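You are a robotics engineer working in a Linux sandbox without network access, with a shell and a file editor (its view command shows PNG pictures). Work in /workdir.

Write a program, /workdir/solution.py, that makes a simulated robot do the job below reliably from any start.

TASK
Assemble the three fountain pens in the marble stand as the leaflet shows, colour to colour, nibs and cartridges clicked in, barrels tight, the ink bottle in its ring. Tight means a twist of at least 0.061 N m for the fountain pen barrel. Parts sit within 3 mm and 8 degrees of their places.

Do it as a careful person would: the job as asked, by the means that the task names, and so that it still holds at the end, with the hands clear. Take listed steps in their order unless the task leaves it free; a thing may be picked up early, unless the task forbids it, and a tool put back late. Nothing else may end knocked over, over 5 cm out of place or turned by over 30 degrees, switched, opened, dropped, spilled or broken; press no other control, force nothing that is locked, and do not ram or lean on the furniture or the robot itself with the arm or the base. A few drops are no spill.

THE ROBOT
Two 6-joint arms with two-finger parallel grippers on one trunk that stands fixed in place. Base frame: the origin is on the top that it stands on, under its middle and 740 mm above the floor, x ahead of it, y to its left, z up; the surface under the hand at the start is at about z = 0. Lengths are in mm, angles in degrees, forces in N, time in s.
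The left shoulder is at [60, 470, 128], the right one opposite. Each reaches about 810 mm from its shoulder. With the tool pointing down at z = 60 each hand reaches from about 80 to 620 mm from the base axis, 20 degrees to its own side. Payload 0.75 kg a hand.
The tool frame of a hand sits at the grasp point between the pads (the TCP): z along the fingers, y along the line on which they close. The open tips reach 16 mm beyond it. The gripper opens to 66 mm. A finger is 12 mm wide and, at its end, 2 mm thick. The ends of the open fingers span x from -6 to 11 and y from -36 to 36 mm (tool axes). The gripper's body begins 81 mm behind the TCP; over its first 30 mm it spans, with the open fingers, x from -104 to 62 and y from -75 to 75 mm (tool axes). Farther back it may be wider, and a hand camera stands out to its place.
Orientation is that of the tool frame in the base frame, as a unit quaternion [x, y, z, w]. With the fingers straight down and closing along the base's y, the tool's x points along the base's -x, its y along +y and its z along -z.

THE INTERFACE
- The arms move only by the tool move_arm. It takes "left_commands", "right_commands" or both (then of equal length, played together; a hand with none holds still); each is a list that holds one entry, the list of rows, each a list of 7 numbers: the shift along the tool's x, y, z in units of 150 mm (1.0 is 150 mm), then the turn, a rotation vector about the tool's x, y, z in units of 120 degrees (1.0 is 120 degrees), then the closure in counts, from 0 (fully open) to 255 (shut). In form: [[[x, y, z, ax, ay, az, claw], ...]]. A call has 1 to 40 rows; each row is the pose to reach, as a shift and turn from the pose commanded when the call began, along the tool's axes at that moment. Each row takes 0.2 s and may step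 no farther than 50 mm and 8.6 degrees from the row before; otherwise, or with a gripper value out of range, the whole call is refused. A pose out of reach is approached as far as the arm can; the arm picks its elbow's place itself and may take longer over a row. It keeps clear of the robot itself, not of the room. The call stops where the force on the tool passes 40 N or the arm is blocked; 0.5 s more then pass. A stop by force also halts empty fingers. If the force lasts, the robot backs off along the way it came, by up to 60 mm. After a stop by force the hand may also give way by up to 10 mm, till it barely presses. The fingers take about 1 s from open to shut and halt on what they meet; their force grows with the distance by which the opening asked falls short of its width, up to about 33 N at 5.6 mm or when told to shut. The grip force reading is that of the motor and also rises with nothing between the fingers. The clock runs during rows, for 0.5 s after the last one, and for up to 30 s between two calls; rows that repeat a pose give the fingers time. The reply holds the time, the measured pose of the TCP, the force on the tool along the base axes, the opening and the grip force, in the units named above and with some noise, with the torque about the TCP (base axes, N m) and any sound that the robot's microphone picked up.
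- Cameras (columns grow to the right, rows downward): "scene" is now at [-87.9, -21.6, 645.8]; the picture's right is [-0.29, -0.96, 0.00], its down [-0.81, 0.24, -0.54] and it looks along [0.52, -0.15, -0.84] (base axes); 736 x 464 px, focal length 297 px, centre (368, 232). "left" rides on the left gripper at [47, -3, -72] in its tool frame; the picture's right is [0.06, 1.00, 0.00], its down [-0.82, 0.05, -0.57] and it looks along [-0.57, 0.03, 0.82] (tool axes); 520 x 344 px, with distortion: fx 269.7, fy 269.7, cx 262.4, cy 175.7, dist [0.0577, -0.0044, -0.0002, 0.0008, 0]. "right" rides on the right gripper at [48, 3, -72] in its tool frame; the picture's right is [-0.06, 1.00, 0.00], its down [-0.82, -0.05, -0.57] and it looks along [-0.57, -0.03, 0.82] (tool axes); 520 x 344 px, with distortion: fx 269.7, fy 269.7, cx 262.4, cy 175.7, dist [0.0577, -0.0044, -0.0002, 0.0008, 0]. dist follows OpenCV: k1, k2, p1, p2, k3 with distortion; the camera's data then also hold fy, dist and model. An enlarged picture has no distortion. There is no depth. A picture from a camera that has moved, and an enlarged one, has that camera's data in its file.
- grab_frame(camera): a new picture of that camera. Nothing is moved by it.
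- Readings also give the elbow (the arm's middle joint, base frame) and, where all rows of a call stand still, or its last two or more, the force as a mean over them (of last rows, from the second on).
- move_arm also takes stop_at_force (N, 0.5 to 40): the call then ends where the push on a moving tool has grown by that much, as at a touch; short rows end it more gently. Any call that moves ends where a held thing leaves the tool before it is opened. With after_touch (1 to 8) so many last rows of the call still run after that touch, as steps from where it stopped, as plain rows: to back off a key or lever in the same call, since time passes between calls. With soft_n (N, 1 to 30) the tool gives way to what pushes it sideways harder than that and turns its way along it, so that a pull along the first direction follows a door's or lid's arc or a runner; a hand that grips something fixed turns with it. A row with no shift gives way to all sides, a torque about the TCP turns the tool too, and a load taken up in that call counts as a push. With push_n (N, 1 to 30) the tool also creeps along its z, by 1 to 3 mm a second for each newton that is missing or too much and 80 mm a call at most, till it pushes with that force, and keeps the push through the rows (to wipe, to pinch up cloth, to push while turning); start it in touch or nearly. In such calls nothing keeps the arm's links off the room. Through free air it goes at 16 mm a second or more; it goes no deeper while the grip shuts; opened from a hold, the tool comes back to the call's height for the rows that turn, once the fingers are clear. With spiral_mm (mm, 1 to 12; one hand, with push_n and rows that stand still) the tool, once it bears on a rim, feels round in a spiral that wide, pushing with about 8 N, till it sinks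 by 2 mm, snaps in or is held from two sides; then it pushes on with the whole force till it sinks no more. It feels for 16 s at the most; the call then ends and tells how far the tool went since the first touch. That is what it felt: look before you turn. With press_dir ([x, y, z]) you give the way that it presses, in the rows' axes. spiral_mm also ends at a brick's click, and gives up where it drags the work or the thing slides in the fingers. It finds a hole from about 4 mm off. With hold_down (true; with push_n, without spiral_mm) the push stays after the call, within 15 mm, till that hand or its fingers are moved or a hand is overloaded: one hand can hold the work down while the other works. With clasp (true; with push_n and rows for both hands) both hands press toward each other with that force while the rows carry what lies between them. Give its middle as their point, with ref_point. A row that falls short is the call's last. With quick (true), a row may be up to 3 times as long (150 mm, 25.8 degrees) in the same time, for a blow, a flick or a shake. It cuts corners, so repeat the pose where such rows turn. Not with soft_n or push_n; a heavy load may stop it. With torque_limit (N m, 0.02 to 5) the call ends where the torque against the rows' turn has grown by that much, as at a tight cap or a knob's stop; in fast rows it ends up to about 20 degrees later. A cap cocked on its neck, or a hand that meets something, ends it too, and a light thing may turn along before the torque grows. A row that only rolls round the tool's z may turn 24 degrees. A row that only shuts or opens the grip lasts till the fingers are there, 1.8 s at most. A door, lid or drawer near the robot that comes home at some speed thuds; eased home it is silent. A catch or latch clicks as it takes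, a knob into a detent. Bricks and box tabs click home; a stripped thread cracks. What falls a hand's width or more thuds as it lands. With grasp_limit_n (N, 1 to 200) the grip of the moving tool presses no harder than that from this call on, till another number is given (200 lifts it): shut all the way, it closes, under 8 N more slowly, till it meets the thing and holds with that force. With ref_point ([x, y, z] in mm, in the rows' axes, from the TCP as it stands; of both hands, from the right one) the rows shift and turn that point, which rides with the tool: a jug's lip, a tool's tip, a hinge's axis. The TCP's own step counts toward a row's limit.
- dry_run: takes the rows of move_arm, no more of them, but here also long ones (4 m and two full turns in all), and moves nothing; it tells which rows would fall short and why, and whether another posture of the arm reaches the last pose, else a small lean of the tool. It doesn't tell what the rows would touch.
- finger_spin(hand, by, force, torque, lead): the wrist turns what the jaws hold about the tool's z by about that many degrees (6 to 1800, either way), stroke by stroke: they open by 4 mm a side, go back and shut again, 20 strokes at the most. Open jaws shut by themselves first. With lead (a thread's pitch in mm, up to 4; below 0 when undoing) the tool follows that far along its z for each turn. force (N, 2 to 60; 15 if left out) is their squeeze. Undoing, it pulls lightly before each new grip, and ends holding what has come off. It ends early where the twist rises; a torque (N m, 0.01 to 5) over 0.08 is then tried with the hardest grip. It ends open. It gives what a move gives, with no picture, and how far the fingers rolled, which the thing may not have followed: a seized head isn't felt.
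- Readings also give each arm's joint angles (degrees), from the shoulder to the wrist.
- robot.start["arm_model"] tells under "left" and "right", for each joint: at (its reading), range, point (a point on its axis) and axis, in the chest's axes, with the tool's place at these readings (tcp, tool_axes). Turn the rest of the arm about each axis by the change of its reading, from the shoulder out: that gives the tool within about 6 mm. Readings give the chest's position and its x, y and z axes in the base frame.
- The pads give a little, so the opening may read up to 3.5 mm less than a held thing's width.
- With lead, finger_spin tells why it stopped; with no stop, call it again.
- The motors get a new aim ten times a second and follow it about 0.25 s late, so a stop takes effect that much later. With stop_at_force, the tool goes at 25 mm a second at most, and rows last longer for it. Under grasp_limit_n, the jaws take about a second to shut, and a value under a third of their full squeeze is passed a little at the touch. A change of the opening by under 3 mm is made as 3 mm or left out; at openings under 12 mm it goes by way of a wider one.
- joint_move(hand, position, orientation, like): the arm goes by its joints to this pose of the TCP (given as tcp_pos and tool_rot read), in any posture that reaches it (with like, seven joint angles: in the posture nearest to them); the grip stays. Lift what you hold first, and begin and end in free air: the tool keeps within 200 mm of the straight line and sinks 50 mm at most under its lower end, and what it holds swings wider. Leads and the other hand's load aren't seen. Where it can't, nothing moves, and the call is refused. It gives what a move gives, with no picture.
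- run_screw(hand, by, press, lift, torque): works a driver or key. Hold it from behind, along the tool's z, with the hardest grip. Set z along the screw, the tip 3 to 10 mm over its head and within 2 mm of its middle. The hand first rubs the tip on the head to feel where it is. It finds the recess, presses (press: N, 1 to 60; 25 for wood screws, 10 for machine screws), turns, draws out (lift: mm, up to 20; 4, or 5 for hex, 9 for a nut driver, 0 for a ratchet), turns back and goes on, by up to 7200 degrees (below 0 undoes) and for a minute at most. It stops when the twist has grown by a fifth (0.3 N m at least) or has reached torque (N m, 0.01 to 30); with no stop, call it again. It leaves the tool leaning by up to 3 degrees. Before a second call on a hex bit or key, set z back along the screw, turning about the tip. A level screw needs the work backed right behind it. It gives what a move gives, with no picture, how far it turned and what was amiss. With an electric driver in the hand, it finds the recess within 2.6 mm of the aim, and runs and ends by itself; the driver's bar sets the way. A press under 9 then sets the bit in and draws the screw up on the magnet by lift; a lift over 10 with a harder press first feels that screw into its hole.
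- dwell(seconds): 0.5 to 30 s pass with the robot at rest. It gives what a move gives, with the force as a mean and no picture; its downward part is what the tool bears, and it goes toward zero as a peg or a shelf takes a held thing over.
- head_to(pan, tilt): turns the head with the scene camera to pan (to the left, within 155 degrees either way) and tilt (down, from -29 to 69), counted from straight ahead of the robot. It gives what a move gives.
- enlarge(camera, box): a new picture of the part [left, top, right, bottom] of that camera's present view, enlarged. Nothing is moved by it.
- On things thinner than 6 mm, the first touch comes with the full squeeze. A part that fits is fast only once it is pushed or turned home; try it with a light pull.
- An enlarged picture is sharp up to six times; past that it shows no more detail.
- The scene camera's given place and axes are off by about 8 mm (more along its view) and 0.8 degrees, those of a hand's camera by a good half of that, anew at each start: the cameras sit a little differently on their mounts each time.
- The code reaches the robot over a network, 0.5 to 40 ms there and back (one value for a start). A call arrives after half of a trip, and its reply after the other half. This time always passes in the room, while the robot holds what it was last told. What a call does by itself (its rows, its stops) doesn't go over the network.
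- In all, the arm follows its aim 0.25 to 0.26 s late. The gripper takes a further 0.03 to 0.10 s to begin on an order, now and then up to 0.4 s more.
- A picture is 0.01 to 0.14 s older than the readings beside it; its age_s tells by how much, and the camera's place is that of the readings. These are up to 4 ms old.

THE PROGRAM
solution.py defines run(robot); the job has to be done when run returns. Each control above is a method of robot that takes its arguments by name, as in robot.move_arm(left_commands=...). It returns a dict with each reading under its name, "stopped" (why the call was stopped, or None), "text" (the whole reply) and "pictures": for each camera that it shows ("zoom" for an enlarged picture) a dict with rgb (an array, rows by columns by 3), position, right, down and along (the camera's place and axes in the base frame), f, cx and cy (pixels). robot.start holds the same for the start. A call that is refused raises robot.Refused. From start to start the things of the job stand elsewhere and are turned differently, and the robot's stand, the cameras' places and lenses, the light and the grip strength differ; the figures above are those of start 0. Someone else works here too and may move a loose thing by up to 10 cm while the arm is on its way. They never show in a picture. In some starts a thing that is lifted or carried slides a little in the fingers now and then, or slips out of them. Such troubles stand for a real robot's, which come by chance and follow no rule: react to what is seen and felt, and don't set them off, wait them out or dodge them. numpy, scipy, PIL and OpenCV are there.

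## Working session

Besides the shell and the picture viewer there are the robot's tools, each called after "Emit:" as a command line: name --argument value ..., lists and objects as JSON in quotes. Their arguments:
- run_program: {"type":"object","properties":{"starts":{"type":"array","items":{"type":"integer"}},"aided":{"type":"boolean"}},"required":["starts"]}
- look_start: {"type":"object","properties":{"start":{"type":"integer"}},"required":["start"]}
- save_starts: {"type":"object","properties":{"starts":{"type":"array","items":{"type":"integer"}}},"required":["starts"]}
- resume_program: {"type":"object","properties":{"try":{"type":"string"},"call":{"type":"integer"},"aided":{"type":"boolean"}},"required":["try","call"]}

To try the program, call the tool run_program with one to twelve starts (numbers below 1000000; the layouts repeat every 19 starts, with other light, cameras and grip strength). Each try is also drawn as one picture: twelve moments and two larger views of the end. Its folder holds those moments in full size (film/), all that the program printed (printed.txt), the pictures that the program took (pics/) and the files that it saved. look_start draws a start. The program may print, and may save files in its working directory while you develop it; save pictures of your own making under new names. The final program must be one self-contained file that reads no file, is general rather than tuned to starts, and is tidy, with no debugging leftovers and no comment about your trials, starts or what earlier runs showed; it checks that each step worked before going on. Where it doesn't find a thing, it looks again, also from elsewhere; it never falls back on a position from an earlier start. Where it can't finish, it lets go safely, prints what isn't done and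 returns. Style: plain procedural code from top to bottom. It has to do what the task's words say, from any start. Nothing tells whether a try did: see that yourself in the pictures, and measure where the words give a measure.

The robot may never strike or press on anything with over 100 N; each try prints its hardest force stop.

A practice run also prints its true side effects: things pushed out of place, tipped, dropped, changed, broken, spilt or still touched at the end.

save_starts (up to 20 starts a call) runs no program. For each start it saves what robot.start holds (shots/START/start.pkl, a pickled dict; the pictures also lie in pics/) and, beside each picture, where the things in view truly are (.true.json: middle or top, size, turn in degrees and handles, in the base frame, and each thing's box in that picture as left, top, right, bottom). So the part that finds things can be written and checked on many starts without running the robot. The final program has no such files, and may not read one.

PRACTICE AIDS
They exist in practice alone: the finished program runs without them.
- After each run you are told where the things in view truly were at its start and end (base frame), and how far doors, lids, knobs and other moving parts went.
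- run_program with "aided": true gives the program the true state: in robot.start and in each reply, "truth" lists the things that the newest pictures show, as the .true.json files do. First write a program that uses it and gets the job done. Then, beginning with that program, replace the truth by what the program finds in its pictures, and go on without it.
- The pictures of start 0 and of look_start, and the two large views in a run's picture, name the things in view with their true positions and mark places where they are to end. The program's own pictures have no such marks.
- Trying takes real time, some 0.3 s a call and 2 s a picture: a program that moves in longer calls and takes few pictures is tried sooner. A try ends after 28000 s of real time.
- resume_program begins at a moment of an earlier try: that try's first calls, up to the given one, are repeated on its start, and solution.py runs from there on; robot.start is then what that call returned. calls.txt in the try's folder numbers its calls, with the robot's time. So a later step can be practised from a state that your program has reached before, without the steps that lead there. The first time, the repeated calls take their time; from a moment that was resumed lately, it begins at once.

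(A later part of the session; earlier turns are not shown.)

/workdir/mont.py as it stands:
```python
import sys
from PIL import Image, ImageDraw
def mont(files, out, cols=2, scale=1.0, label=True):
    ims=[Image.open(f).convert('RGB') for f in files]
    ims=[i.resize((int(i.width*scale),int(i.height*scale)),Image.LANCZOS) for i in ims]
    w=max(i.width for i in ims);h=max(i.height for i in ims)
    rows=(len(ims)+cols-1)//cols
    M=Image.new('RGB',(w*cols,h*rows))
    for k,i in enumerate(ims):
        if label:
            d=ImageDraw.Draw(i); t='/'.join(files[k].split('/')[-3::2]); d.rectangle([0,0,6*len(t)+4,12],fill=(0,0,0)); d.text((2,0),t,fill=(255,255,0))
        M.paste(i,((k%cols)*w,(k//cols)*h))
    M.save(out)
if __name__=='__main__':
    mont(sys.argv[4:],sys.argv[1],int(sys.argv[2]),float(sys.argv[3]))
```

```bash
cd /workdir; R=runs/003_start0; head -75 $R/printed.txt; ls $R $R/pics | head -40; python3 mont.py tmp/a.png 3 1 $R/pics/0[0-9][1-9]_right.png $R/pics/0[1-9]*_right.png $R/pics/*zoom.png
```

```text
 it 0 err [-1.  -2.3 -1.4] [-0.57  0.23  0.34] [-3.2, -7.4, -0.9] 2.5 0.63 []
 it 1 err [ 0.7  0.1 -0.3] [-0.11 -0.11 -0.34] [-3.2, -6.7, -0.2] 3.3 0.23 []
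 it 2 err [ 0.8  0.4 -0.2] [ 0.   -0.11 -0.34] [-1.8, -4.2, -0.6] 4.0 0.23 []
 it 3 err [ 0.4  0.9 -0.2] [0.11 0.   0.11] [-1.8, -3.0, -0.3] 4.8 0.22 []
 it 4 err [ 0.4  0.9 -0.2] [0.11 0.   0.11] [-0.6, -0.1, -0.9] 5.5 0.22 []
 it 5 err [ 0.3  0.9 -0.2] [0.11 0.   0.11] [3.1, 3.1, 1.1] 6.3 0.33 []
clock: 6.3
left_tcp_pos: [395.6, 469.6, 203.2]
left_tool_rot: [0.0, 1.0, 0.002, -0.006]
left_force: [3.1, -0.1, 1.4]
left_torque: [-0.06, 0.19, -0.02]
left_width: 66.0
left_grasp_force: 0.0
left_joint angles: [0.2, -3.8, 0.0, 99.2, -0.2, 85.4, 0.2]
left_elbow: [99.0, 470.0, 431.0]
right_tcp_pos: [260.3, -109.1, 119.8]
right_tool_rot: [-0.001, 1.0, 0.001, 0.0]
right_force: [3.1, 3.1, 1.1]
right_torque: [0.02, -0.09, 0.0]
right_width: 66.0
right_grasp_force: 0.0
right_joint angles: [60.9, 13.0, 0.0, 93.9, 0.1, 73.0, 60.8]
right_elbow: [121.2, -359.9, 407.0]
right joints allow a turn about the tool's z of: [110.0, -230.0]
chest position: [0.1, 0.0, 128.0]
chest axes: [[1.0, 0.0, 0.0], [0.0, 1.0, 0.0], [0.0, 0.0, 1.0]]
head pan, tilt: [-16.7, 57.4]
0.31687378883361816 dict_keys(['stopped', 'text', 'taken'])
0.36081647872924805 dict_keys(['stopped', 'text', '2.03 times; it has an f, cx and cy of its own'])
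0 1 [ 0.  -0.1  0. ] [-0.   -0.    0.11] [1.3, 3.8, -0.6] [60.9, 13.0, 0.0, 93.9, 0.1, 73.0, 60.7]
0 1 [ 0.5 -0.3 -0.1] [0. 0. 0.] [0.5, 1.6, 0.9] [60.8, 13.0, 0.0, 94.0, 0.1, 73.0, 60.5]
0 1 [ 0.4 -0.4  0. ] [0. 0. 0.] [-1.7, -0.7, -0.9] [60.8, 13.0, 0.0, 94.0, 0.1, 73.0, 60.5]
0 1 [ 1.1 -0.5 -0.2] [0. 0. 0.] [-3.1, -5.7, -2.1] [60.6, 13.0, 0.0, 94.0, 0.1, 73.0, 60.3]
0 1 [ 0.8 -0.5  0.2] [0. 0. 0.] [-4.3, -6.0, -2.6] [60.4, 13.0, 0.0, 93.9, 0.1, 73.0, 60.1]
0 1 [0.4 0.4 0.5] [0. 0. 0.] [-5.0, -8.6, -2.2] [60.4, 13.0, 0.0, 93.8, 0.1, 73.1, 60.1]
0 1 [ 1.  -0.1  1.1] [0. 0. 0.] [-5.6, -9.4, -2.5] [60.3, 13.0, 0.0, 93.6, 0.1, 73.3, 60.0]
0 1 [ 1.6 -0.3 -0.1] [0. 0. 0.] [-4.8, -8.9, -2.2] [60.1, 13.1, 0.0, 93.5, 0.1, 73.3, 59.8]
0 -1 [ 0.4  0.2 -0.1] [0. 0. 0.] [-3.1, -5.8, -0.7] [60.1, 13.2, 0.0, 93.4, 0.1, 73.3, 59.8]
0 -1 [0.  0.1 0. ] [0. 0. 0.] [0.2, 0.5, 1.1] [60.1, 13.2, 0.0, 93.4, 0.1, 73.3, 59.8]
0 -1 [-0.1 -0.1  0. ] [0. 0. 0.] [1.0, 0.8, 1.4] [60.1, 13.2, 0.0, 93.4, 0.1, 73.3, 59.8]
0 -1 [-1.1  0.5  0.2] [ 0.    0.   -0.11] [3.3, 4.7, 2.0] [60.3, 13.2, 0.0, 93.4, 0.1, 73.3, 60.1]
0 -1 [-1.1  0.4 -0.8] [ 0.   -0.11  0.11] [3.2, 5.3, 2.7] [60.5, 13.2, 0.0, 93.5, 0.0, 73.2, 60.3]
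0 -1 [-0.5  0.1 -0.1] [0. 0. 0.] [4.7, 6.0, 1.3] [60.5, 13.2, 0.0, 93.5, 0.0, 73.2, 60.3]
0 -1 [-2.  -0.3 -1.6] [-0.34  0.11 -0.  ] [5.2, 8.1, 1.8] [60.7, 13.2, 0.0, 93.9, 0.0, 73.1, 60.5]
0 -1 [-0.5  0.1 -0.1] [-0.    0.11 -0.  ] [5.3, 9.0, 1.0] [60.8, 13.2, 0.0, 93.9, 0.0, 73.1, 60.6]
1 1 [-1.   0.3 -0.2] [-0.   -0.   -0.11] [3.9, 5.6, -0.1] [61.0, 13.1, 0.0, 94.0, 0.0, 73.1, 60.8]
1 1 [-1.   0.4  0.1] [0. 0. 0.] [1.6, 0.9, -1.0] [61.1, 13.1, 0.0, 94.0, 0.0, 73.1, 60.9]
1 1 [0.  0.  0.1] [0. 0. 0.] [-0.4, 0.6, -1.1] [61.1, 13.1, 0.0, 94.0, 0.0, 73.1, 61.0]
1 1 [-0.1  0.6  0.7] [ 0.11 -0.11  0.  ] [-3.7, -7.3, -3.0] [61.1, 13.1, 0.0, 93.9, 0.0, 73.1, 61.0]
1 1 [-0.5  1.2  0.7] [ 0.11 -0.11  0.  ] [-3.7, -7.2, -2.7] [61.3, 13.1, 0.0, 93.7, 0.0, 73.1, 61.2]
1 1 [0.5 1.1 1. ] [ 0.23 -0.11  0.  ] [-4.2, -9.3, -2.9] [61.3, 13.2, 0.0, 93.5, 0.0, 73.2, 61.2]
1 1 [0.4 1.  0.3] [0. 0. 0.] [-4.8, -9.4, -2.9] [61.3, 13.4, 0.0, 93.1, 0.0, 73.3, 61.2]
1 1 [ 0.4  0.9 -0.4] [0. 0. 0.] [-4.5, -9.7, -2.7] [61.3, 13.6, 0.0, 92.9, 0.0, 73.3, 61.2]
1 -1 [0.  0.1 0.1] [0. 0. 0.] [-2.4, -5.6, -0.8] [61.3, 13.6, 0.0, 92.9, 0.0, 73.3, 61.2]
1 -1 [0. 0. 0.] [0. 0. 0.] [0.3, -0.8, 0.9] [61.3, 13.6, 0.0, 92.9, 0.0, 73.3, 61.2]
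1 -1 [ 0.   0.  -0.1] [0. 0. 0.] [2.1, 4.2, 2.3] [61.4, 13.6, 0.0, 92.9, 0.0, 73.3, 61.2]
1 -1 [-0.2 -0.8 -0.8] [-0.23  0.11 -0.  ] [2.8, 6.3, 2.4] [61.3, 13.6, 0.0, 93.1, 0.0, 73.3, 61.2]
1 -1 [-0.7 -0.7 -1.6] [-0.11  0.11 -0.  ] [3.4, 7.3, 2.3] [61.3, 13.6, 0.0, 93.3, 0.0, 73.2, 61.2]
1 -1 [ 0.  -1.2 -0.9] [-0.11 -0.   -0.  ] [4.6, 7.9, 1.5] [61.3, 13.6, 0.0, 93.6, 0.0, 73.1, 61.2]
1 -1 [-0.1 -0.4 -0.4] [-0.11  0.11 -0.  ] [4.6, 9.3, 0.8] [61.3, 13.5, 0.0, 93.7, 0.0, 73.1, 61.1]
1 -1 [-0.7 -1.6 -1.8] [-0.23  0.11 -0.  ] [5.9, 11.5, 0.4] [61.3, 13.5, 0.0, 94.1, 0.0, 73.0, 61.1]
2 1 [-0.1 -0.1  0. ] [0. 0. 0.] [4.2, 8.9, -2.2] [61.3, 13.5, 0.0, 94.1, 0.0, 73.0, 61.1]
2 1 [ 0.  -0.2  0.4] [0. 0. 0.] [2.7, 6.9, -3.1] [61.2, 13.4, 0.0, 94.1, 0.0, 73.1, 61.1]
2 1 [-0.1 -0.3  0. ] [-0.11 -0.    0.  ] [2.1, 3.8, -4.0] [61.2, 13.4, 0.0, 94.1, -0.1, 73.2, 61.1]
2 1 [-0.4 -0.6  0.3] [-0.11  0.11 -0.  ] [1.5, 4.3, -4.8] [61.2, 13.4, 0.0, 94.1, -0.1, 73.4, 61.1]
2 1 [-0.2 -1.   0.2] [-0.23  0.11 -0.  ] [1.1, 1.0, -7.2] [61.2, 13.4, 0.0, 94.1, -0.1, 73.7, 61.1]
2 1 [-0.2  0.1  0.8] [0. 0. 0.] [0.3, 1.5, -6.3] [61.2, 13.4, 0.0, 93.9, -0.1, 73.9, 61.1]
2 1 [ 0.2 -0.2  1.1] [0. 0. 0.] [0.7, 2.5, -5.9] [61.2, 13.3, 0.0, 93.8, -0.1, 74.1, 61.1]
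2 1 [-0.2  0.   0.8] [0. 0. 0.] [1.0, 1.5, -6.1] [61.2, 13.2, 0.0, 93.8, -0.1, 74.2, 61.1]
2 -1 [0.1 0.1 0.3] [0. 0. 0.] [1.8, 3.6, -4.1] [61.2, 13.2, 0.0, 93.7, -0.1, 74.2, 61.1]
2 -1 [0.3 0.2 0.3] [ 0.   -0.11  0.  ] [3.6, 7.5, -2.8] [61.2, 13.2, 0.0, 93.7, -0.1, 74.2, 61.1]
2 -1 [0.2 0.3 0.2] [ 0.23  0.   -0.  ] [3.6, 8.0, -1.4] [61.2, 13.1, 0.0, 93.7, -0.1, 74.1, 61.1]
2 -1 [0.4 0.7 0.1] [ 0.23 -0.11  0.  ] [5.1, 9.2, -0.5] [61.2, 13.1, 0.0, 93.7, -0.1, 73.8, 61.1]
2 -1 [0.2 0.5 0. ] [ 0.23 -0.11  0.  ] [3.0, 7.8, 1.0] [61.2, 13.1, 0.0, 93.7, -0.1, 73.6, 61.1]
2 -1 [ 0.2  0.1 -0.4] [0. 0. 0.] [4.5, 7.6, 0.9] [61.2, 13.1, 0.0, 93.9, -0.1, 73.4, 61.0]
runs/003_start0:
calls.txt
film
film.png
log.pkl
pics
printed.txt
solution.py

runs/003_start0/pics:
000_left.json
000_left.png
000_right.json
000_right.png
000_scene.json
000_scene.png
008_right.json
008_right.png
009_zoom.json
009_zoom.png
074_right.json
074_right.png
079_right.json
079_right.png
083_right.json
083_right.png
088_right.json
088_right.png
089_scene.json
089_scene.png
```

View /workdir/tmp/a.png

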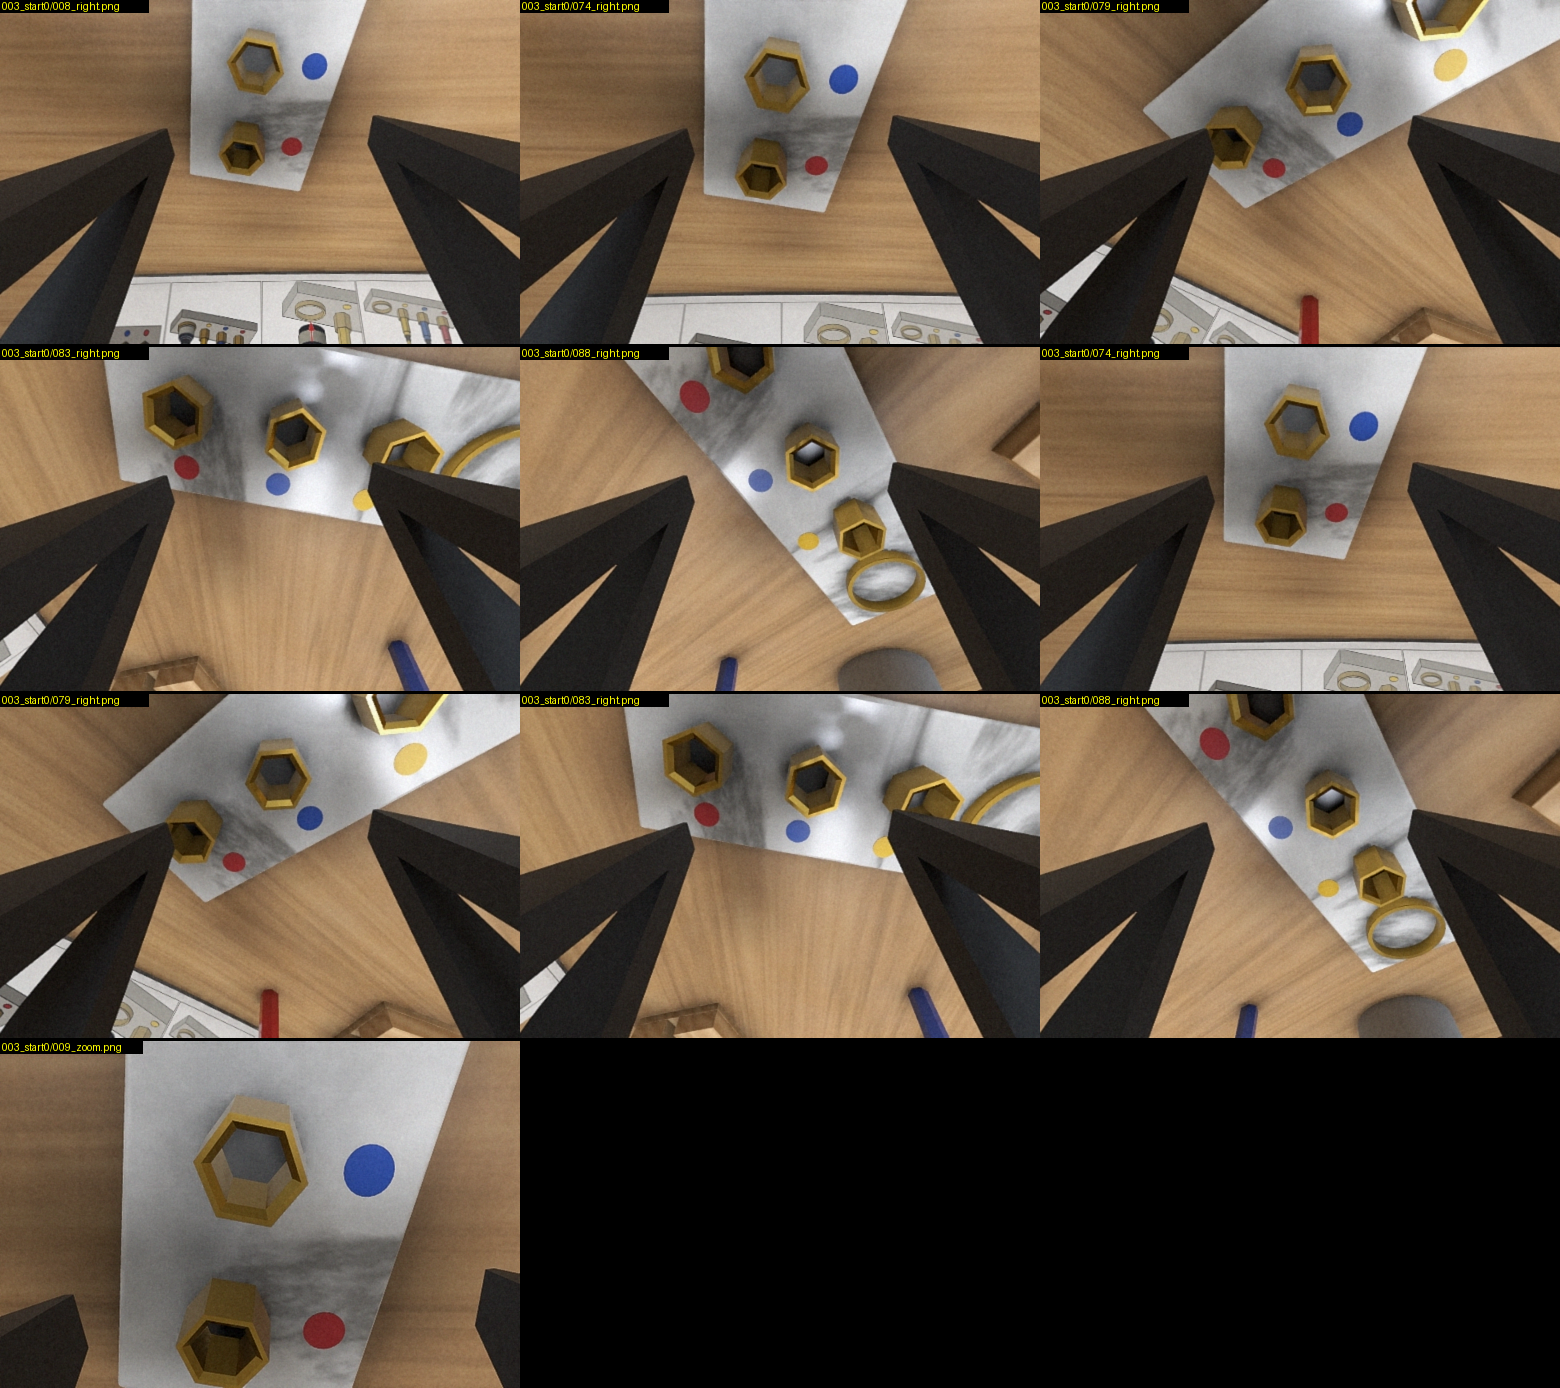

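```bash
cd /workdir; python3 - <<'EOF'
import json,pickle,numpy as np
from scipy.spatial.transform import Rotation as Rot
np.set_printoptions(precision=2,suppress=True,linewidth=200)
for s in range(19):
    st=pickle.load(open(f'shots/{s}/start.pkl','rb'))
    o=[]
    for h in('left','right'):
        p=st['pictures'][h]; R=Rot.from_quat(st[h+'_tool_rot']).as_matrix(); t=np.array(st[h+'_tcp_pos'])
        o+=[R.T@(p['position']-t),R.T@p['along'],R.T@p['right']] if h=='left' else [R.T@(p['position']-t)]
        o+=[p['rgb'].shape[:2],p['f'],p['cx'],p['cy']]
    print(s,*o,p.get('dist'),p.get('model'),st['pictures']['scene']['rgb'].shape,st['pictures']['scene'].get('dist'))
EOF
python3 mont.py tmp/a.png 4 0.75 shots/{1,2,3,4,5,6,7,8,9,10,11,12,13,14,15,16}/pics/000_right.png
```

```text
0 [ 46.97  -2.75 -72.35] [-0.57  0.03  0.82] [ 0.06  1.   -0.  ] (344, 520) 269.7 262.4 175.7 [ 47.61   2.57 -71.04] (344, 520) 269.7 262.4 175.7 [ 0.06 -0.   -0.    0.    0.  ] radial (464, 736, 3) None
1 [ 47.36  -2.5  -72.35] [-0.57  0.03  0.82] [0.06 1.   0.  ] (344, 520) 269.7 262.4 175.7 [ 47.47   2.77 -71.24] (344, 520) 269.7 262.4 175.7 [ 0.06 -0.   -0.    0.    0.  ] radial (464, 736, 3) None
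2 [ 47.36  -2.96 -71.86] [-0.57  0.04  0.82] [ 0.06  1.   -0.  ] (344, 520) 269.7 262.4 175.7 [ 47.66   2.57 -71.15] (344, 520) 269.7 262.4 175.7 [ 0.06 -0.   -0.    0.    0.  ] radial (464, 736, 3) None
3 [ 48.02  -2.95 -72.24] [-0.57  0.04  0.82] [0.06 1.   0.  ] (344, 520) 269.7 262.4 175.7 [ 47.2    3.01 -71.36] (344, 520) 269.7 262.4 175.7 [ 0.06 -0.   -0.    0.    0.  ] radial (464, 736, 3) None
4 [ 47.66  -3.33 -72.08] [-0.58  0.03  0.82] [ 0.06  1.   -0.  ] (344, 520) 269.7 262.4 175.7 [ 47.61   3.12 -71.25] (344, 520) 269.7 262.4 175.7 [ 0.06 -0.   -0.    0.    0.  ] radial (464, 736, 3) None
5 [ 48.02  -2.7  -72.23] [-0.57  0.03  0.82] [0.06 1.   0.  ] (344, 520) 269.7 262.4 175.7 [ 47.21   2.83 -71.16] (344, 520) 269.7 262.4 175.7 [ 0.06 -0.   -0.    0.    0.  ] radial (464, 736, 3) None
6 [ 47.41  -2.24 -72.45] [-0.58  0.03  0.82] [ 0.06  1.   -0.  ] (344, 520) 269.7 262.4 175.7 [ 47.15   2.86 -71.16] (344, 520) 269.7 262.4 175.7 [ 0.06 -0.   -0.    0.    0.  ] radial (464, 736, 3) None
7 [ 47.2   -3.17 -71.98] [-0.57  0.03  0.82] [ 0.06  1.   -0.  ] (344, 520) 269.7 262.4 175.7 [ 47.7    3.02 -71.25] (344, 520) 269.7 262.4 175.7 [ 0.06 -0.   -0.    0.    0.  ] radial (464, 736, 3) None
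8 [ 47.91  -3.05 -72.24] [-0.57  0.03  0.82] [0.06 1.   0.  ] (344, 520) 269.7 262.4 175.7 [ 47.35   3.09 -71.24] (344, 520) 269.7 262.4 175.7 [ 0.06 -0.   -0.    0.    0.  ] radial (464, 736, 3) None
9 [ 47.01  -2.86 -72.48] [-0.57  0.03  0.82] [0.06 1.   0.  ] (344, 520) 269.7 262.4 175.7 [ 47.76   2.47 -71.35] (344, 520) 269.7 262.4 175.7 [ 0.06 -0.   -0.    0.    0.  ] radial (464, 736, 3) None
10 [ 47.76  -3.13 -72.08] [-0.57  0.04  0.82] [ 0.06  1.   -0.  ] (344, 520) 269.7 262.4 175.7 [ 47.36   3.08 -70.86] (344, 520) 269.7 262.4 175.7 [ 0.06 -0.   -0.    0.    0.  ] radial (464, 736, 3) None
11 [ 47.08  -3.26 -72.25] [-0.57  0.03  0.82] [ 0.06  1.   -0.  ] (344, 520) 269.7 262.4 175.7 [ 47.85   2.6  -71.44] (344, 520) 269.7 262.4 175.7 [ 0.06 -0.   -0.    0.    0.  ] radial (464, 736, 3) None
12 [ 47.01  -2.76 -72.05] [-0.57  0.04  0.82] [ 0.06  1.   -0.  ] (344, 520) 269.7 262.4 175.7 [ 47.57   2.77 -71.14] (344, 520) 269.7 262.4 175.7 [ 0.06 -0.   -0.    0.    0.  ] radial (464, 736, 3) None
13 [ 48.03  -3.1  -72.43] [-0.57  0.03  0.82] [ 0.06  1.   -0.  ] (344, 520) 269.7 262.4 175.7 [ 47.48   2.98 -71.14] (344, 520) 269.7 262.4 175.7 [ 0.06 -0.   -0.    0.    0.  ] radial (464, 736, 3) None
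14 [ 47.62  -2.16 -72.25] [-0.57  0.03  0.82] [0.06 1.   0.  ] (344, 520) 269.7 262.4 175.7 [ 47.4    2.61 -71.25] (344, 520) 269.7 262.4 175.7 [ 0.06 -0.   -0.    0.    0.  ] radial (464, 736, 3) None
15 [ 47.37  -2.27 -72.46] [-0.57  0.04  0.82] [ 0.06  1.   -0.  ] (344, 520) 269.7 262.4 175.7 [ 47.05   2.52 -70.96] (344, 520) 269.7 262.4 175.7 [ 0.06 -0.   -0.    0.    0.  ] radial (464, 736, 3) None
16 [ 47.2   -3.31 -72.27] [-0.57  0.04  0.82] [ 0.06  1.   -0.  ] (344, 520) 269.7 262.4 175.7 [ 47.71   2.67 -71.04] (344, 520) 269.7 262.4 175.7 [ 0.06 -0.   -0.    0.    0.  ] radial (464, 736, 3) None
17 [ 47.02  -2.33 -72.26] [-0.57  0.04  0.82] [ 0.06  1.   -0.  ] (344, 520) 269.7 262.4 175.7 [ 47.66   2.46 -71.44] (344, 520) 269.7 262.4 175.7 [ 0.06 -0.   -0.    0.    0.  ] radial (464, 736, 3) None
18 [ 46.96  -3.44 -72.25] [-0.57  0.03  0.82] [0.06 1.   0.  ] (344, 520) 269.7 262.4 175.7 [ 47.71   3.11 -71.24] (344, 520) 269.7 262.4 175.7 [ 0.06 -0.   -0.    0.    0.  ] radial (464, 736, 3) None
```

View /workdir/tmp/a.png

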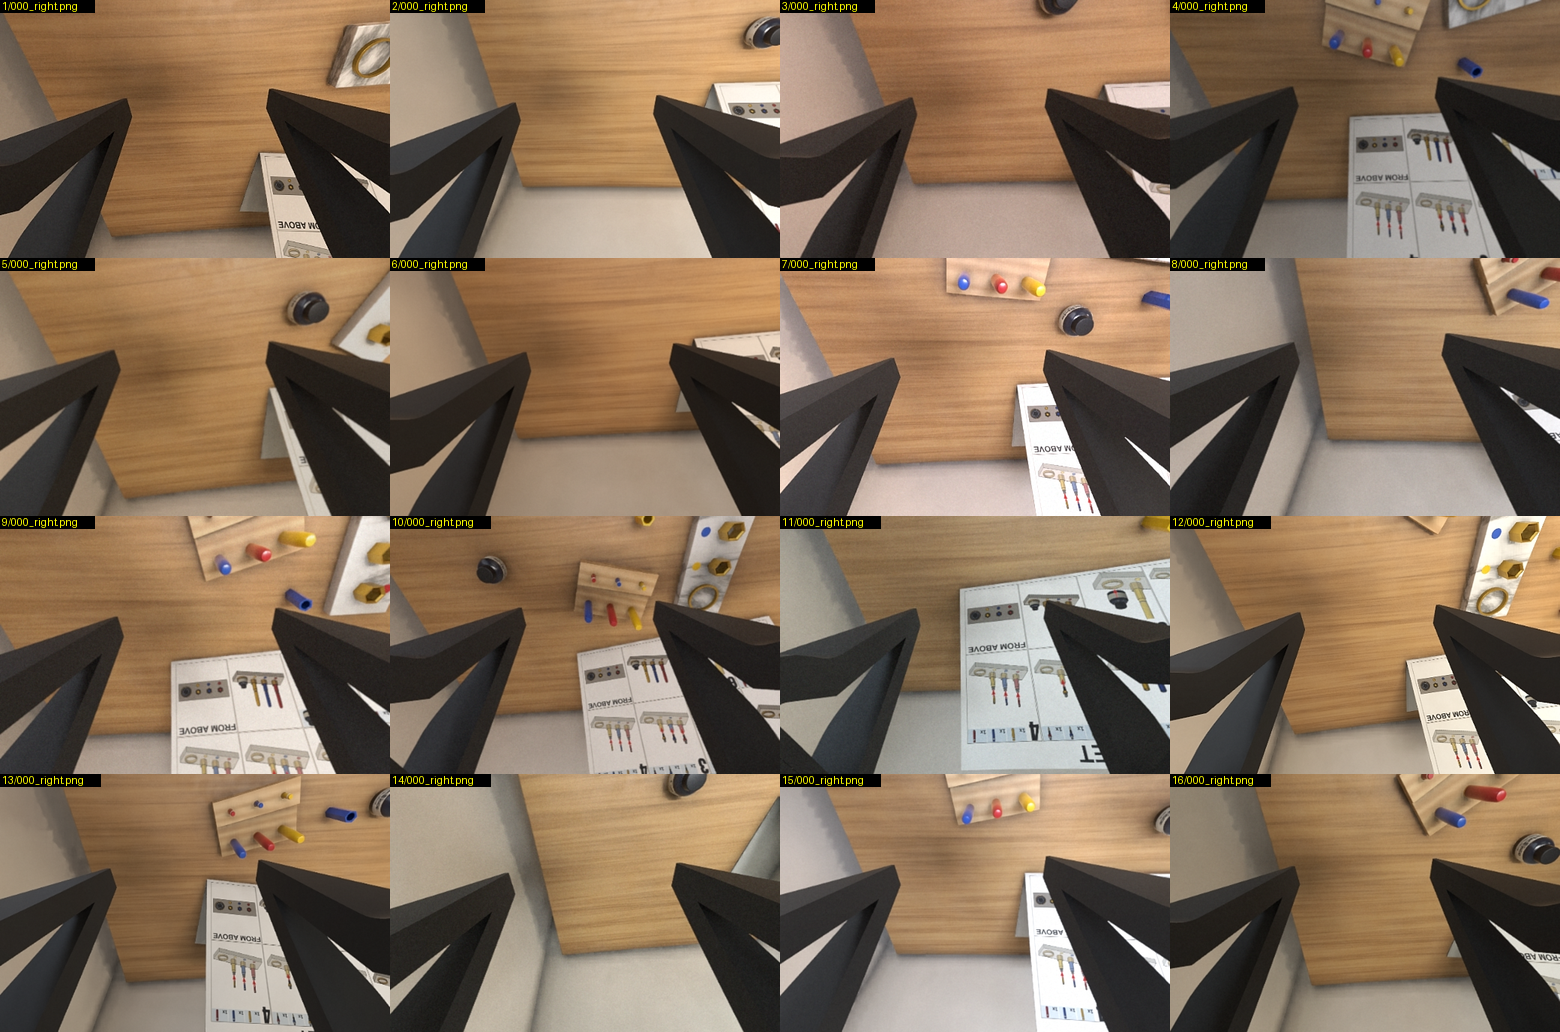

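```bash
cd /workdir; df -h . | tail -1; python3 -c "import cv2,scipy,numpy;print(cv2.__version__,scipy.__version__,numpy.__version__)"; pip list 2>/dev/null | head -30; head -12 runs/003_start0/calls.txt | cut -c1-200
cat > xlib.py <<'EOF'
import numpy as np, time, pickle
from scipy.spatial.transform import Rotation as Rot
np.set_printoptions(precision=2, suppress=True, linewidth=200)
SH={'left':np.array([60.,470,128]),'right':np.array([60.,-470,128])}
L1=305.85;A1=11.227;L2=300.;L3=199.7
def Rx(a): return Rot.from_euler('x',a,degrees=True).as_matrix()
def Ry(a): return Rot.from_euler('y',a,degrees=True).as_matrix()
def Rz(a): return Rot.from_euler('z',a,degrees=True).as_matrix()
def rv(R): return Rot.from_matrix(R).as_rotvec(degrees=True)
def ex(v): return Rot.from_rotvec(v,degrees=True).as_matrix()
def down(yaw,tilt=0): return Rz(yaw)@Ry(180+tilt)
def fk(h,q):
    A=Rz(q[0]); w=SH[h]+A@Ry(q[1]+A1)@[0,0,L1]; B=A@Ry(q[1]+q[2]); w=w+B@[0,0,L2]
    R=B@Rz(q[3])@Ry(q[4])@Rz(q[5]); return w+R[:,2]*L3,R
def ik(h,p,R):
    w=p-R[:,2]*L3-SH[h]; q1=np.degrees(np.arctan2(w[1],w[0])); r=np.hypot(w[0],w[1]); D=np.linalg.norm(w)
    if D>L1+L2: return None
    a=np.degrees(np.arctan2(r,w[2])); b=np.degrees(np.arccos((L1*L1+D*D-L2*L2)/(2*L1*D))); c=np.degrees(np.arccos((L2*L2+D*D-L1*L1)/(2*L2*D)))
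    q2=a-b-A1; q3=a+c-q2; M=(Rz(q1)@Ry(q2+q3)).T@R
    return np.array([q1,q2,q3,np.degrees(np.arctan2(M[1,2],M[0,2])),np.degrees(np.arccos(np.clip(M[2,2],-1,1))),np.degrees(np.arctan2(M[2,1],-M[2,0]))])
class X:
    def __init__(s,robot):
        s.robot=robot; s.r=robot.start; s.log=[]; s.claw={'left':0,'right':0}; s.C={}; s.truth=robot.start.get('truth')
    def pose(s,h): return np.array(s.r[h+'_tcp_pos']), Rot.from_quat(s.r[h+'_tool_rot']).as_matrix()
    def q(s,h):
        a=np.array(s.r[h+'_joint angles'])[[0,1,3,4,5,6]]
        return a*([-1,1,1,-1,1,-1] if h=='left' else 1)
    def call(s,name,tag='',**k):
        r=getattr(s.robot,name)(**k)
        if 'left_tcp_pos' in r: s.r=r
        if 'truth' in r: s.truth=r['truth']
        s.log.append(dict(name=name,tag=tag,args=k,r={a:b for a,b in r.items() if a!='pictures'},state={a:b for a,b in s.r.items() if a not in('pictures','text','truth','arm_model')},
            pics={c:{a:b for a,b in p.items() if a!='rgb'} for c,p in r.get('pictures',{}).items()},C=dict(s.C)))
        return r
    def save(s): pickle.dump(s.log,open('log.pkl','wb'))
    def play(s,h,poses,**k):
        p0,R0=s.C.get(h) or s.pose(h)
        rows=[[float(v) for v in (*(R0.T@(p-p0)/150),*(rv(R0.T@R)/120),s.claw[h])] for p,R in poses]
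        s.C[h]=poses[-1]
        r=s.call('move_arm',**{h+'_commands':[rows]},**k)
        if r['stopped']: print('STOP',r['stopped']); s.C[h]=None
        return r
    def line(s,h,p,R,step=30,hold=0,**k):
        p=np.array(p,float); p0,R0=s.C.get(h) or s.pose(h); w=rv(R0.T@R)
        n=int(max(1,np.ceil(np.linalg.norm(p-p0)/step),np.ceil(np.linalg.norm(w)/8)))
        return s.play(h,[(p0+(p-p0)*i/n,R0@ex(w*i/n)) for i in range(1,n+1)]+[(p,R)]*hold,**k)
    def jm(s,h,p,R):
        p=np.array(p,float); q=ik(h,p,R)*([-1,1,1,-1,1,-1] if h=='left' else 1)
        r=s.call('joint_move',hand=h,position=[float(v) for v in p],orientation=[float(v) for v in Rot.from_matrix(R).as_quat()],like=[float(v) for v in np.insert(q,2,0)])
        s.C[h]=(p,R); return r
    def grip(s,h,c,**k):
        s.claw[h]=c; return s.play(h,[s.C.get(h) or s.pose(h)],**k)
    def shot(s,cam,box=None,tag=''):
        if box is None: return s.call('grab_frame',tag,camera=cam)['pictures'][cam]
        return s.call('enlarge',tag,camera=cam,box=[float(b) for b in box])['pictures']['zoom']
def load(run):
    import glob,cv2
    L=pickle.load(open(run+'/log.pkl','rb')); F=[f for f in sorted(glob.glob(run+'/pics/*.png'),key=lambda f:int(f.split('/')[-1].split('_')[0])) if not f.split('/')[-1].startswith('000_')]
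    out=[]
    for e in L:
        for c,p in e['pics'].items():
            p=dict(p); p['file']=F[len(out)]; p['rgb']=cv2.imread(p['file'])[:,:,::-1].copy(); p['state']=e['state']; p['tag']=e['tag']; p['cam']=e['args'].get('camera'); p['truth']=e['r'].get('truth'); out.append(p)
    return L,out
EOF
cat > exp.py <<'EOF'
def run(robot):
    x=X(robot); h='right'
    P=np.array([260,-110,130.]); R=down(0)
    r=x.jm(h,P,R); print(r['text'][:1200])
    q0=ik(h,P,R); print(q0, x.q(h), ik(h,*x.pose(h)))
    for j in range(6):
        for d in list(np.arange(0.25,1.6,0.25))+list(np.arange(1.25,-1.6,-0.25))+list(np.arange(-1.25,0.1,.25)):
            q=q0.copy(); q[j]+=d*(1 if j<3 else 2); r=x.play(h,[fk(h,q)])
            if abs(d*2-round(d*2))<1e-6: print(j,'%.2f'%(q[j]-q0[j]),ik(h,*x.pose(h))-q0,r[h+'_force'])
    x.save()
EOF
cat xlib.py exp.py > solution.py
```

```text
/dev/vda        252G  1.4G   80G   2% /
4.12.0 1.16.1 2.3.5
1 2.5 s move_arm
2 3.3 s move_arm
3 4.0 s move_arm
4 4.8 s move_arm
5 5.5 s move_arm
6 6.3 s move_arm
7 6.3 s grab_frame
8 6.4 s enlarge
9 7.1 s move_arm
10 7.9 s move_arm
11 8.6 s move_arm
12 9.4 s move_arm
```

Emit:
run_program --starts '[0]'

```text
start 0: the program ran to its end; ended at 110 s after 145 calls; force stops 0; side effects: none; picture: runs/004_start0/film.png
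truly, at the start (base frame, mm): marble pen stand middle [226.0, -106.0, 24.0], turned 169.0 degrees; fountain pen cap middle [418.0, 46.0, 29.0], turned -61.0 degrees; fountain pen cap middle [136.0, 99.0, 29.0], turned -67.0 degrees; fountain pen cap middle [102.0, 194.0, 29.0], turned -6.0 degrees; ink bottle middle [392.0, -366.0, 27.0], turned -49.0 degrees; nib section middle [404.0, 181.0, 44.0], turned 109.0 degrees; ink cartridge middle [119.0, -323.0, 37.0], turned 105.0 degrees; fountain pen barrel middle [163.0, -265.0, 57.0], turned 105.0 degrees; nib section middle [374.0, 266.0, 44.0], turned 109.0 degrees; ink cartridge middle [107.0, -279.0, 37.0], turned 105.0 degrees; fountain pen barrel middle [174.0, -308.0, 57.0], turned 105.0 degrees; nib section middle [389.0, 224.0, 44.0], turned 109.0 degrees; ink cartridge middle [96.0, -236.0, 37.0], turned 105.0 degrees; fountain pen barrel middle [151.0, -221.0, 57.0], turned 105.0 degrees; letter block middle [313.0, 515.0, 21.0], turned -90.0 degrees; thumb nut middle [405.0, 540.0, 7.0], turned 90.0 degrees
truly, at the end (base frame, mm): marble pen stand middle [226.0, -106.0, 24.0], turned 169.0 degrees; fountain pen cap middle [418.0, 46.0, 29.0], turned -61.0 degrees; fountain pen cap middle [136.0, 99.0, 29.0], turned -67.0 degrees; fountain pen cap middle [102.0, 194.0, 29.0], turned -6.0 degrees; ink bottle middle [392.0, -366.0, 27.0], turned -49.0 degrees; nib section middle [404.0, 181.0, 44.0], turned 109.0 degrees; ink cartridge middle [119.0, -323.0, 37.0], turned 105.0 degrees; fountain pen barrel middle [163.0, -265.0, 57.0], turned 105.0 degrees; nib section middle [374.0, 266.0, 44.0], turned 109.0 degrees; ink cartridge middle [107.0, -279.0, 37.0], turned 105.0 degrees; fountain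 pen barrel middle [174.0, -308.0, 57.0], turned 105.0 degrees; nib section middle [389.0, 224.0, 44.0], turned 109.0 degrees; ink cartridge middle [96.0, -236.0, 37.0], turned 105.0 degrees; fountain pen barrel middle [151.0, -221.0, 57.0], turned 105.0 degrees; letter block middle [313.0, 515.0, 21.0], turned -90.0 degrees; thumb nut middle [405.0, 540.0, 7.0], turned 90.0 degrees
-3.4]
2 -1.50 [-0.04  0.49 -0.79  0.01  0.05 -0.27] [-5.0, -9.5, -2.4]
2 -1.00 [ 0.03  0.47 -0.87 -0.08 -0.17 -0.18] [1.5, 3.1, 2.8]
2 -0.50 [-0.06  0.57 -0.38  0.05 -0.04 -0.3 ] [2.9, 4.9, 2.2]
2 0.00 [-0.04  0.57  0.16  0.08 -0.16 -0.29] [2.8, 4.6, 1.8]
3 1.00 [ 0.    0.54  0.3   0.76 -0.04  0.14] [-0.4, 0.3, 1.8]
3 2.00 [0.02 0.6  0.27 1.77 0.07 0.01] [1.7, 1.7, 0.3]
3 3.00 [ 0.05  0.58  0.31  2.89  0.   -0.27] [-0.1, 1.0, 0.9]
3 2.00 [ 0.03  0.5   0.44  2.03  0.01 -0.07] [-1.2, -2.7, -0.5]
3 1.00 [ 0.05  0.6   0.33  1.24 -0.    0.06] [0.8, 2.0, 1.8]
3 0.00 [0.03 0.55 0.37 0.38 0.07 0.15] [0.0, -0.4, 1.2]
3 -1.00 [ 0.05  0.54  0.57 -1.   -0.33 -0.02] [-0.9, -1.5, 0.4]
3 -2.00 [-0.02  0.56  0.58 -1.69 -0.33  0.1 ] [0.9, 0.9, 1.3]
3 -3.00 [-0.01  0.65  0.4  -2.82  0.07  0.07] [-1.0, -2.9, -0.5]
3 -2.00 [ 0.04  0.68  0.35 -2.29  0.11  0.2 ] [-2.8, -4.0, -0.9]
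3 -1.00 [ 0.04  0.63  0.45 -1.43 -0.01  0.09] [-1.9, -2.8, -0.2]
3 0.00 [ 0.08  0.61  0.44 -0.21  0.01  0.14] [-3.1, -3.3, 0.0]
4 1.00 [ 0.06  0.63  0.42 -0.12  0.58  0.09] [-0.5, 0.3, 0.3]
4 2.00 [ 0.11  0.62  0.47 -0.11  1.47  0.14] [0.6, 1.8, 0.0]
4 3.00 [-0.03  0.7   0.35  0.03  2.91 -0.03] [-1.1, -3.5, -1.4]
4 2.00 [-0.01  0.58  0.53  0.06  2.33 -0.02] [-1.9, -4.5, -0.9]
4 1.00 [0.02 0.62 0.46 0.01 1.01 0.02] [0.3, 1.3, 1.3]
4 0.00 [ 0.07  0.7   0.36 -0.11  0.32  0.1 ] [-0.1, -0.4, 0.3]
4 -1.00 [ 0.01  0.67  0.39  0.05 -0.9  -0.  ] [0.5, 0.8, 0.8]
4 -2.00 [ 0.04  0.69  0.43 -0.01 -2.04  0.05] [0.8, 1.9, 1.6]
4 -3.00 [ 0.07  0.67  0.44 -0.1  -2.61  0.09] [-1.7, -3.3, 0.6]
4 -2.00 [ 0.03  0.62  0.48  0.1  -2.23  0.  ] [-0.1, 0.3, -0.1]
4 -1.00 [ 0.02  0.7   0.39  0.12 -1.29 -0.13] [0.0, -0.9, -1.2]
4 0.00 [ 0.03  0.63  0.51  0.06 -0.06 -0.21] [-3.5, -3.6, -1.3]
5 1.00 [-0.03  0.76  0.33  0.01  0.09  1.  ] [-1.7, -3.6, -1.4]
5 2.00 [-0.03  0.77  0.3   0.02  0.11  2.03] [-0.4, 0.8, 0.0]
5 3.00 [-0.    0.77  0.3   0.03  0.11  3.08] [1.2, 1.1, 2.4]
5 2.00 [-0.02  0.79  0.29  0.03  0.1   2.38] [1.6, 1.5, 2.1]
5 1.00 [-0.02  0.8   0.3   0.01  0.08  1.13] [-2.3, -4.4, -0.6]
5 0.00 [ 0.03  0.78  0.3  -0.1   0.04  0.52] [1.0, 1.4, 2.5]
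5 -1.00 [-0.    0.72  0.38 -0.05 -0.08 -0.79] [0.5, 0.6, -0.3]
5 -2.00 [-0.    0.72  0.38 -0.06 -0.08 -1.36] [-0.1, 0.1, -0.1]
5 -3.00 [ 0.01  0.74  0.37 -0.07 -0.09 -2.72] [0.5, 1.8, 2.1]
5 -2.00 [ 0.04  0.7   0.42 -0.07 -0.09 -2.23] [0.5, 0.8, -0.3]
5 -1.00 [ 0.03  0.7   0.42 -0.06 -0.09 -1.21] [0.0, 0.1, 0.9]
5 0.00 [ 0.04  0.71  0.39  0.05 -0.03 -0.43] [-4.2, -6.0, -2.1]
```

```bash
cd /workdir; R=$(ls -d runs/* | tail -1); tail -n +10 $R/printed.txt | head -70
```

```text
right_tcp_pos: [259.2, -110.9, 128.5]
right_tool_rot: [-0.003, 1.0, -0.004, -0.003]
right_force: [1.6, 1.7, 4.1]
right_torque: [-0.17, 0.12, 0.01]
right_width: 66.0
right_grasp_force: 0.0
right_joint angles: [60.9, 12.5, 0.0, 92.9, 0.1, 75.1, 60.5]
right_elbow: [120.0, -362.0, 407.9]
chest position: [0.1, 0.0, 128.0]
chest axes: [[1.0, 0.0, 0.0], [0.0, 1.0, 0.0], [0.0, 0.0, 1.0]]
head pan, tilt: [-16.7, 57.4]
[60.95 12.35 92.85 -0.   74.81 60.95] [60.9 12.5 92.9  0.1 75.1 60.5] [60.94 12.57 92.83  0.08 75.17 60.58]
0 0.50 [ 0.24  0.27  0.23  0.14 -0.03 -0.14] [-0.3, -1.0, 2.5]
0 1.00 [ 0.72  0.39  0.14  0.08  0.04 -0.1 ] [-0.1, -0.5, 4.7]
0 1.50 [ 1.34  0.36  0.22  0.09 -0.02  0.05] [0.3, -1.0, 2.2]
0 1.00 [ 1.25  0.43  0.31  0.03 -0.07 -0.13] [-0.5, -0.3, 1.8]
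0 0.50 [ 0.59  0.44  0.32  0.03 -0.1  -0.22] [-2.6, -4.5, 0.6]
0 0.00 [ 0.18  0.51  0.22 -0.03  0.03 -0.04] [-0.2, 1.0, 1.3]
0 -0.50 [-0.35  0.6   0.17  0.01  0.15 -0.01] [-2.8, -6.7, -2.1]
0 -1.00 [-1.03  0.54  0.23  0.06  0.06 -0.13] [0.0, 2.5, 2.4]
0 -1.50 [-1.32  0.58  0.29  0.01 -0.2  -0.17] [1.2, 1.4, 1.5]
0 -1.00 [-1.31  0.57  0.36  0.06 -0.11 -0.07] [-0.1, -1.1, 0.2]
0 -0.50 [-0.55  0.59  0.36 -0.05  0.08 -0.19] [0.9, 0.9, 3.0]
0 0.00 [-0.15  0.54  0.41  0.01 -0.02  0.07] [1.0, 2.3, 1.7]
1 0.50 [-0.13  0.59  0.43  0.01 -0.1  -0.02] [-2.0, -3.3, 1.6]
1 1.00 [-0.14  1.24  0.5   0.14 -0.09 -0.06] [-1.7, -3.8, 1.2]
1 1.50 [-0.14  1.91  0.49  0.16 -0.08 -0.07] [-3.7, -6.1, -0.2]
1 1.00 [-0.07  1.93  0.44  0.   -0.01  0.16] [-2.6, -4.2, -2.0]
1 0.50 [-0.07  1.92  0.42  0.    0.03  0.16] [2.9, 5.5, -0.3]
1 0.00 [-0.06  1.98  0.29  0.    0.09  0.17] [2.2, 5.2, -4.5]
1 -0.50 [-0.07  1.44  0.3   0.02  0.11  0.16] [2.2, 3.7, -4.7]
1 -1.00 [-0.05  0.85  0.38  0.05  0.1   0.16] [2.0, 4.1, -5.2]
1 -1.50 [-0.03  0.15  0.37  0.02  0.15  0.19] [4.1, 7.1, -1.7]
1 -1.00 [-0.04  0.06  0.36  0.04 -0.    0.29] [1.0, 2.2, -1.2]
1 -0.50 [-0.02  0.13  0.27  0.14  0.07 -0.29] [1.3, 2.6, 2.4]
1 0.00 [-0.02  0.21  0.4   0.08 -0.04 -0.27] [-1.8, -3.4, 1.5]
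2 0.50 [-0.04  0.31  0.73  0.05  0.04 -0.29] [1.0, 3.5, 2.9]
2 1.00 [-0.06  0.35  1.3   0.13 -0.01 -0.33] [-2.8, -4.9, 0.1]
2 1.50 [-0.04  0.42  1.66  0.12 -0.18 -0.3 ] [1.8, 2.8, 4.2]
2 1.00 [ 0.03  0.43  1.63  0.01  0.05 -0.2 ] [-4.9, -9.6, -2.7]
2 0.50 [-0.06  0.41  1.37 -0.03 -0.1  -0.28] [-2.5, -4.2, -1.2]
2 0.00 [-0.01  0.46  0.68 -0.06  0.14 -0.23] [-5.6, -9.1, -2.5]
2 -0.50 [-0.02  0.5   0.12  0.02  0.05 -0.26] [-4.7, -8.0, -2.9]
2 -1.00 [-0.04  0.55 -0.13  0.03 -0.01 -0.28] [-3.3, -7.0, -3.4]
2 -1.50 [-0.04  0.49 -0.79  0.01  0.05 -0.27] [-5.0, -9.5, -2.4]
2 -1.00 [ 0.03  0.47 -0.87 -0.08 -0.17 -0.18] [1.5, 3.1, 2.8]
2 -0.50 [-0.06  0.57 -0.38  0.05 -0.04 -0.3 ] [2.9, 4.9, 2.2]
2 0.00 [-0.04  0.57  0.16  0.08 -0.16 -0.29] [2.8, 4.6, 1.8]
3 1.00 [ 0.    0.54  0.3   0.76 -0.04  0.14] [-0.4, 0.3, 1.8]
3 2.00 [0.02 0.6  0.27 1.77 0.07 0.01] [1.7, 1.7, 0.3]
3 3.00 [ 0.05  0.58  0.31  2.89  0.   -0.27] [-0.1, 1.0, 0.9]
3 2.00 [ 0.03  0.5   0.44  2.03  0.01 -0.07] [-1.2, -2.7, -0.5]
3 1.00 [ 0.05  0.6   0.33  1.24 -0.    0.06] [0.8, 2.0, 1.8]
3 0.00 [0.03 0.55 0.37 0.38 0.07 0.15] [0.0, -0.4, 1.2]
3 -1.00 [ 0.05  0.54  0.57 -1.   -0.33 -0.02] [-0.9, -1.5, 0.4]
3 -2.00 [-0.02  0.56  0.58 -1.69 -0.33  0.1 ] [0.9, 0.9, 1.3]
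3 -3.00 [-0.01  0.65  0.4  -2.82  0.07  0.07] [-1.0, -2.9, -0.5]
3 -2.00 [ 0.04  0.68  0.35 -2.29  0.11  0.2 ] [-2.8, -4.0, -0.9]
3 -1.00 [ 0.04  0.63  0.45 -1.43 -0.01  0.09] [-1.9, -2.8, -0.2]
3 0.00 [ 0.08  0.61  0.44 -0.21  0.01  0.14] [-3.1, -3.3, 0.0]
4 1.00 [ 0.06  0.63  0.42 -0.12  0.58  0.09] [-0.5, 0.3, 0.3]
4 2.00 [ 0.11  0.62  0.47 -0.11  1.47  0.14] [0.6, 1.8, 0.0]
4 3.00 [-0.03  0.7   0.35  0.03  2.91 -0.03] [-1.1, -3.5, -1.4]
4 2.00 [-0.01  0.58  0.53  0.06  2.33 -0.02] [-1.9, -4.5, -0.9]
4 1.00 [0.02 0.62 0.46 0.01 1.01 0.02] [0.3, 1.3, 1.3]
4 0.00 [ 0.07  0.7   0.36 -0.11  0.32  0.1 ] [-0.1, -0.4, 0.3]
4 -1.00 [ 0.01  0.67  0.39  0.05 -0.9  -0.  ] [0.5, 0.8, 0.8]
4 -2.00 [ 0.04  0.69  0.43 -0.01 -2.04  0.05] [0.8, 1.9, 1.6]
4 -3.00 [ 0.07  0.67  0.44 -0.1  -2.61  0.09] [-1.7, -3.3, 0.6]
4 -2.00 [ 0.03  0.62  0.48  0.1  -2.23  0.  ] [-0.1, 0.3, -0.1]
```

```bash
cd /workdir; cat > exp.py <<'EOF'
def proj(p,P):
    d=np.array(P)-p['position']; z=d@p['along']; return np.array([p['cx']+p['f']*(d@p['right'])/z,p['cy']+p['f']*(d@p['down'])/z])
def run(robot):
    x=X(robot)
    def look(h,T,yaw,tilt,dist,tag,zooms=(),off=-15):
        R=down(yaw,tilt); d=Ry(off)@np.array([-0.57,0,0.82]); d=np.array([-np.sin(np.radians(35+off)),0,np.cos(np.radians(35+off))])
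        P=np.array(T)-R@(d*dist+[47,0,-72])
        q=ik(h,P,R)
        if q is None or abs(q[5])>170 or q[4]>124 or q[4]<15: print('skip',tag,P,q); return
        x.line(h,P,R,hold=1)
        p=x.shot(h,tag=tag)
        for z,Q in zooms:
            u=proj(p,Q); x.shot(h,[max(0,u[0]-260/z),max(0,u[1]-172/z),min(520,u[0]+260/z),min(344,u[1]+172/z)],tag=tag+'z')
    def up(h,z=220):
        p,R=x.C.get(h) or x.pose(h); x.line(h,[p[0],p[1],z],R)
    h='right'; S=[226,-106,30]
    x.jm(h,[260,-110,160],down(0))
    x.shot(h,[0,0,520,344],tag='full')
    for yaw in (-60,0,60,120,170):
        for tilt,dist in ((0,230),(0,170),(-20,200),(20,200)):
            look(h,S,yaw,tilt,dist,'stand')
    for yaw in (120,60,0):
        look(h,[270,-114.5,48],yaw,0,125,'sock',[(2.5,[270,-114.5,40])])
    up(h); x.line(h,[200,-260,220],down(15))
    look(h,[163,-265,75],15,0,170,'barrel',[(2.5,[163,-265,60])],off=0)
    look(h,[163,-265,75],100,0,170,'barrel',[(2.5,[163,-265,60])],off=0)
    up(h)
    look(h,[392,-366,30],15,0,170,'bottle',[(2.5,[392,-366,30])],off=0)
    look(h,[392,-366,30],15,-30,170,'bottle',[(2.5,[392,-366,30])],off=0)
    up(h); x.line(h,[300,-400,250],down(0))
    h='left'
    x.jm(h,[330,224,200],down(0))
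    look(h,[389,224,65],19,0,130,'nib',[(3,[389,224,65])],off=0)
    look(h,[389,224,65],-60,-25,130,'nib',[(3,[389,224,65])],off=0)
    up(h)
    look(h,[136,99,40],-60,0,140,'cap',[(2.5,[136,99,35])],off=0)
    look(h,[136,99,40],-90,-30,140,'cap',[(2.5,[136,99,35])],off=0)
    up(h)
    x.line(h,[240,-40,180],down(-60))
    for yaw in (-150,-100,-50,0):
        for tilt,dist in ((0,230),(-20,200)):
            look(h,S,yaw,tilt,dist,'stand')
    x.save()
EOF
cat xlib.py exp.py > solution.py
```

```text
(no output)
```

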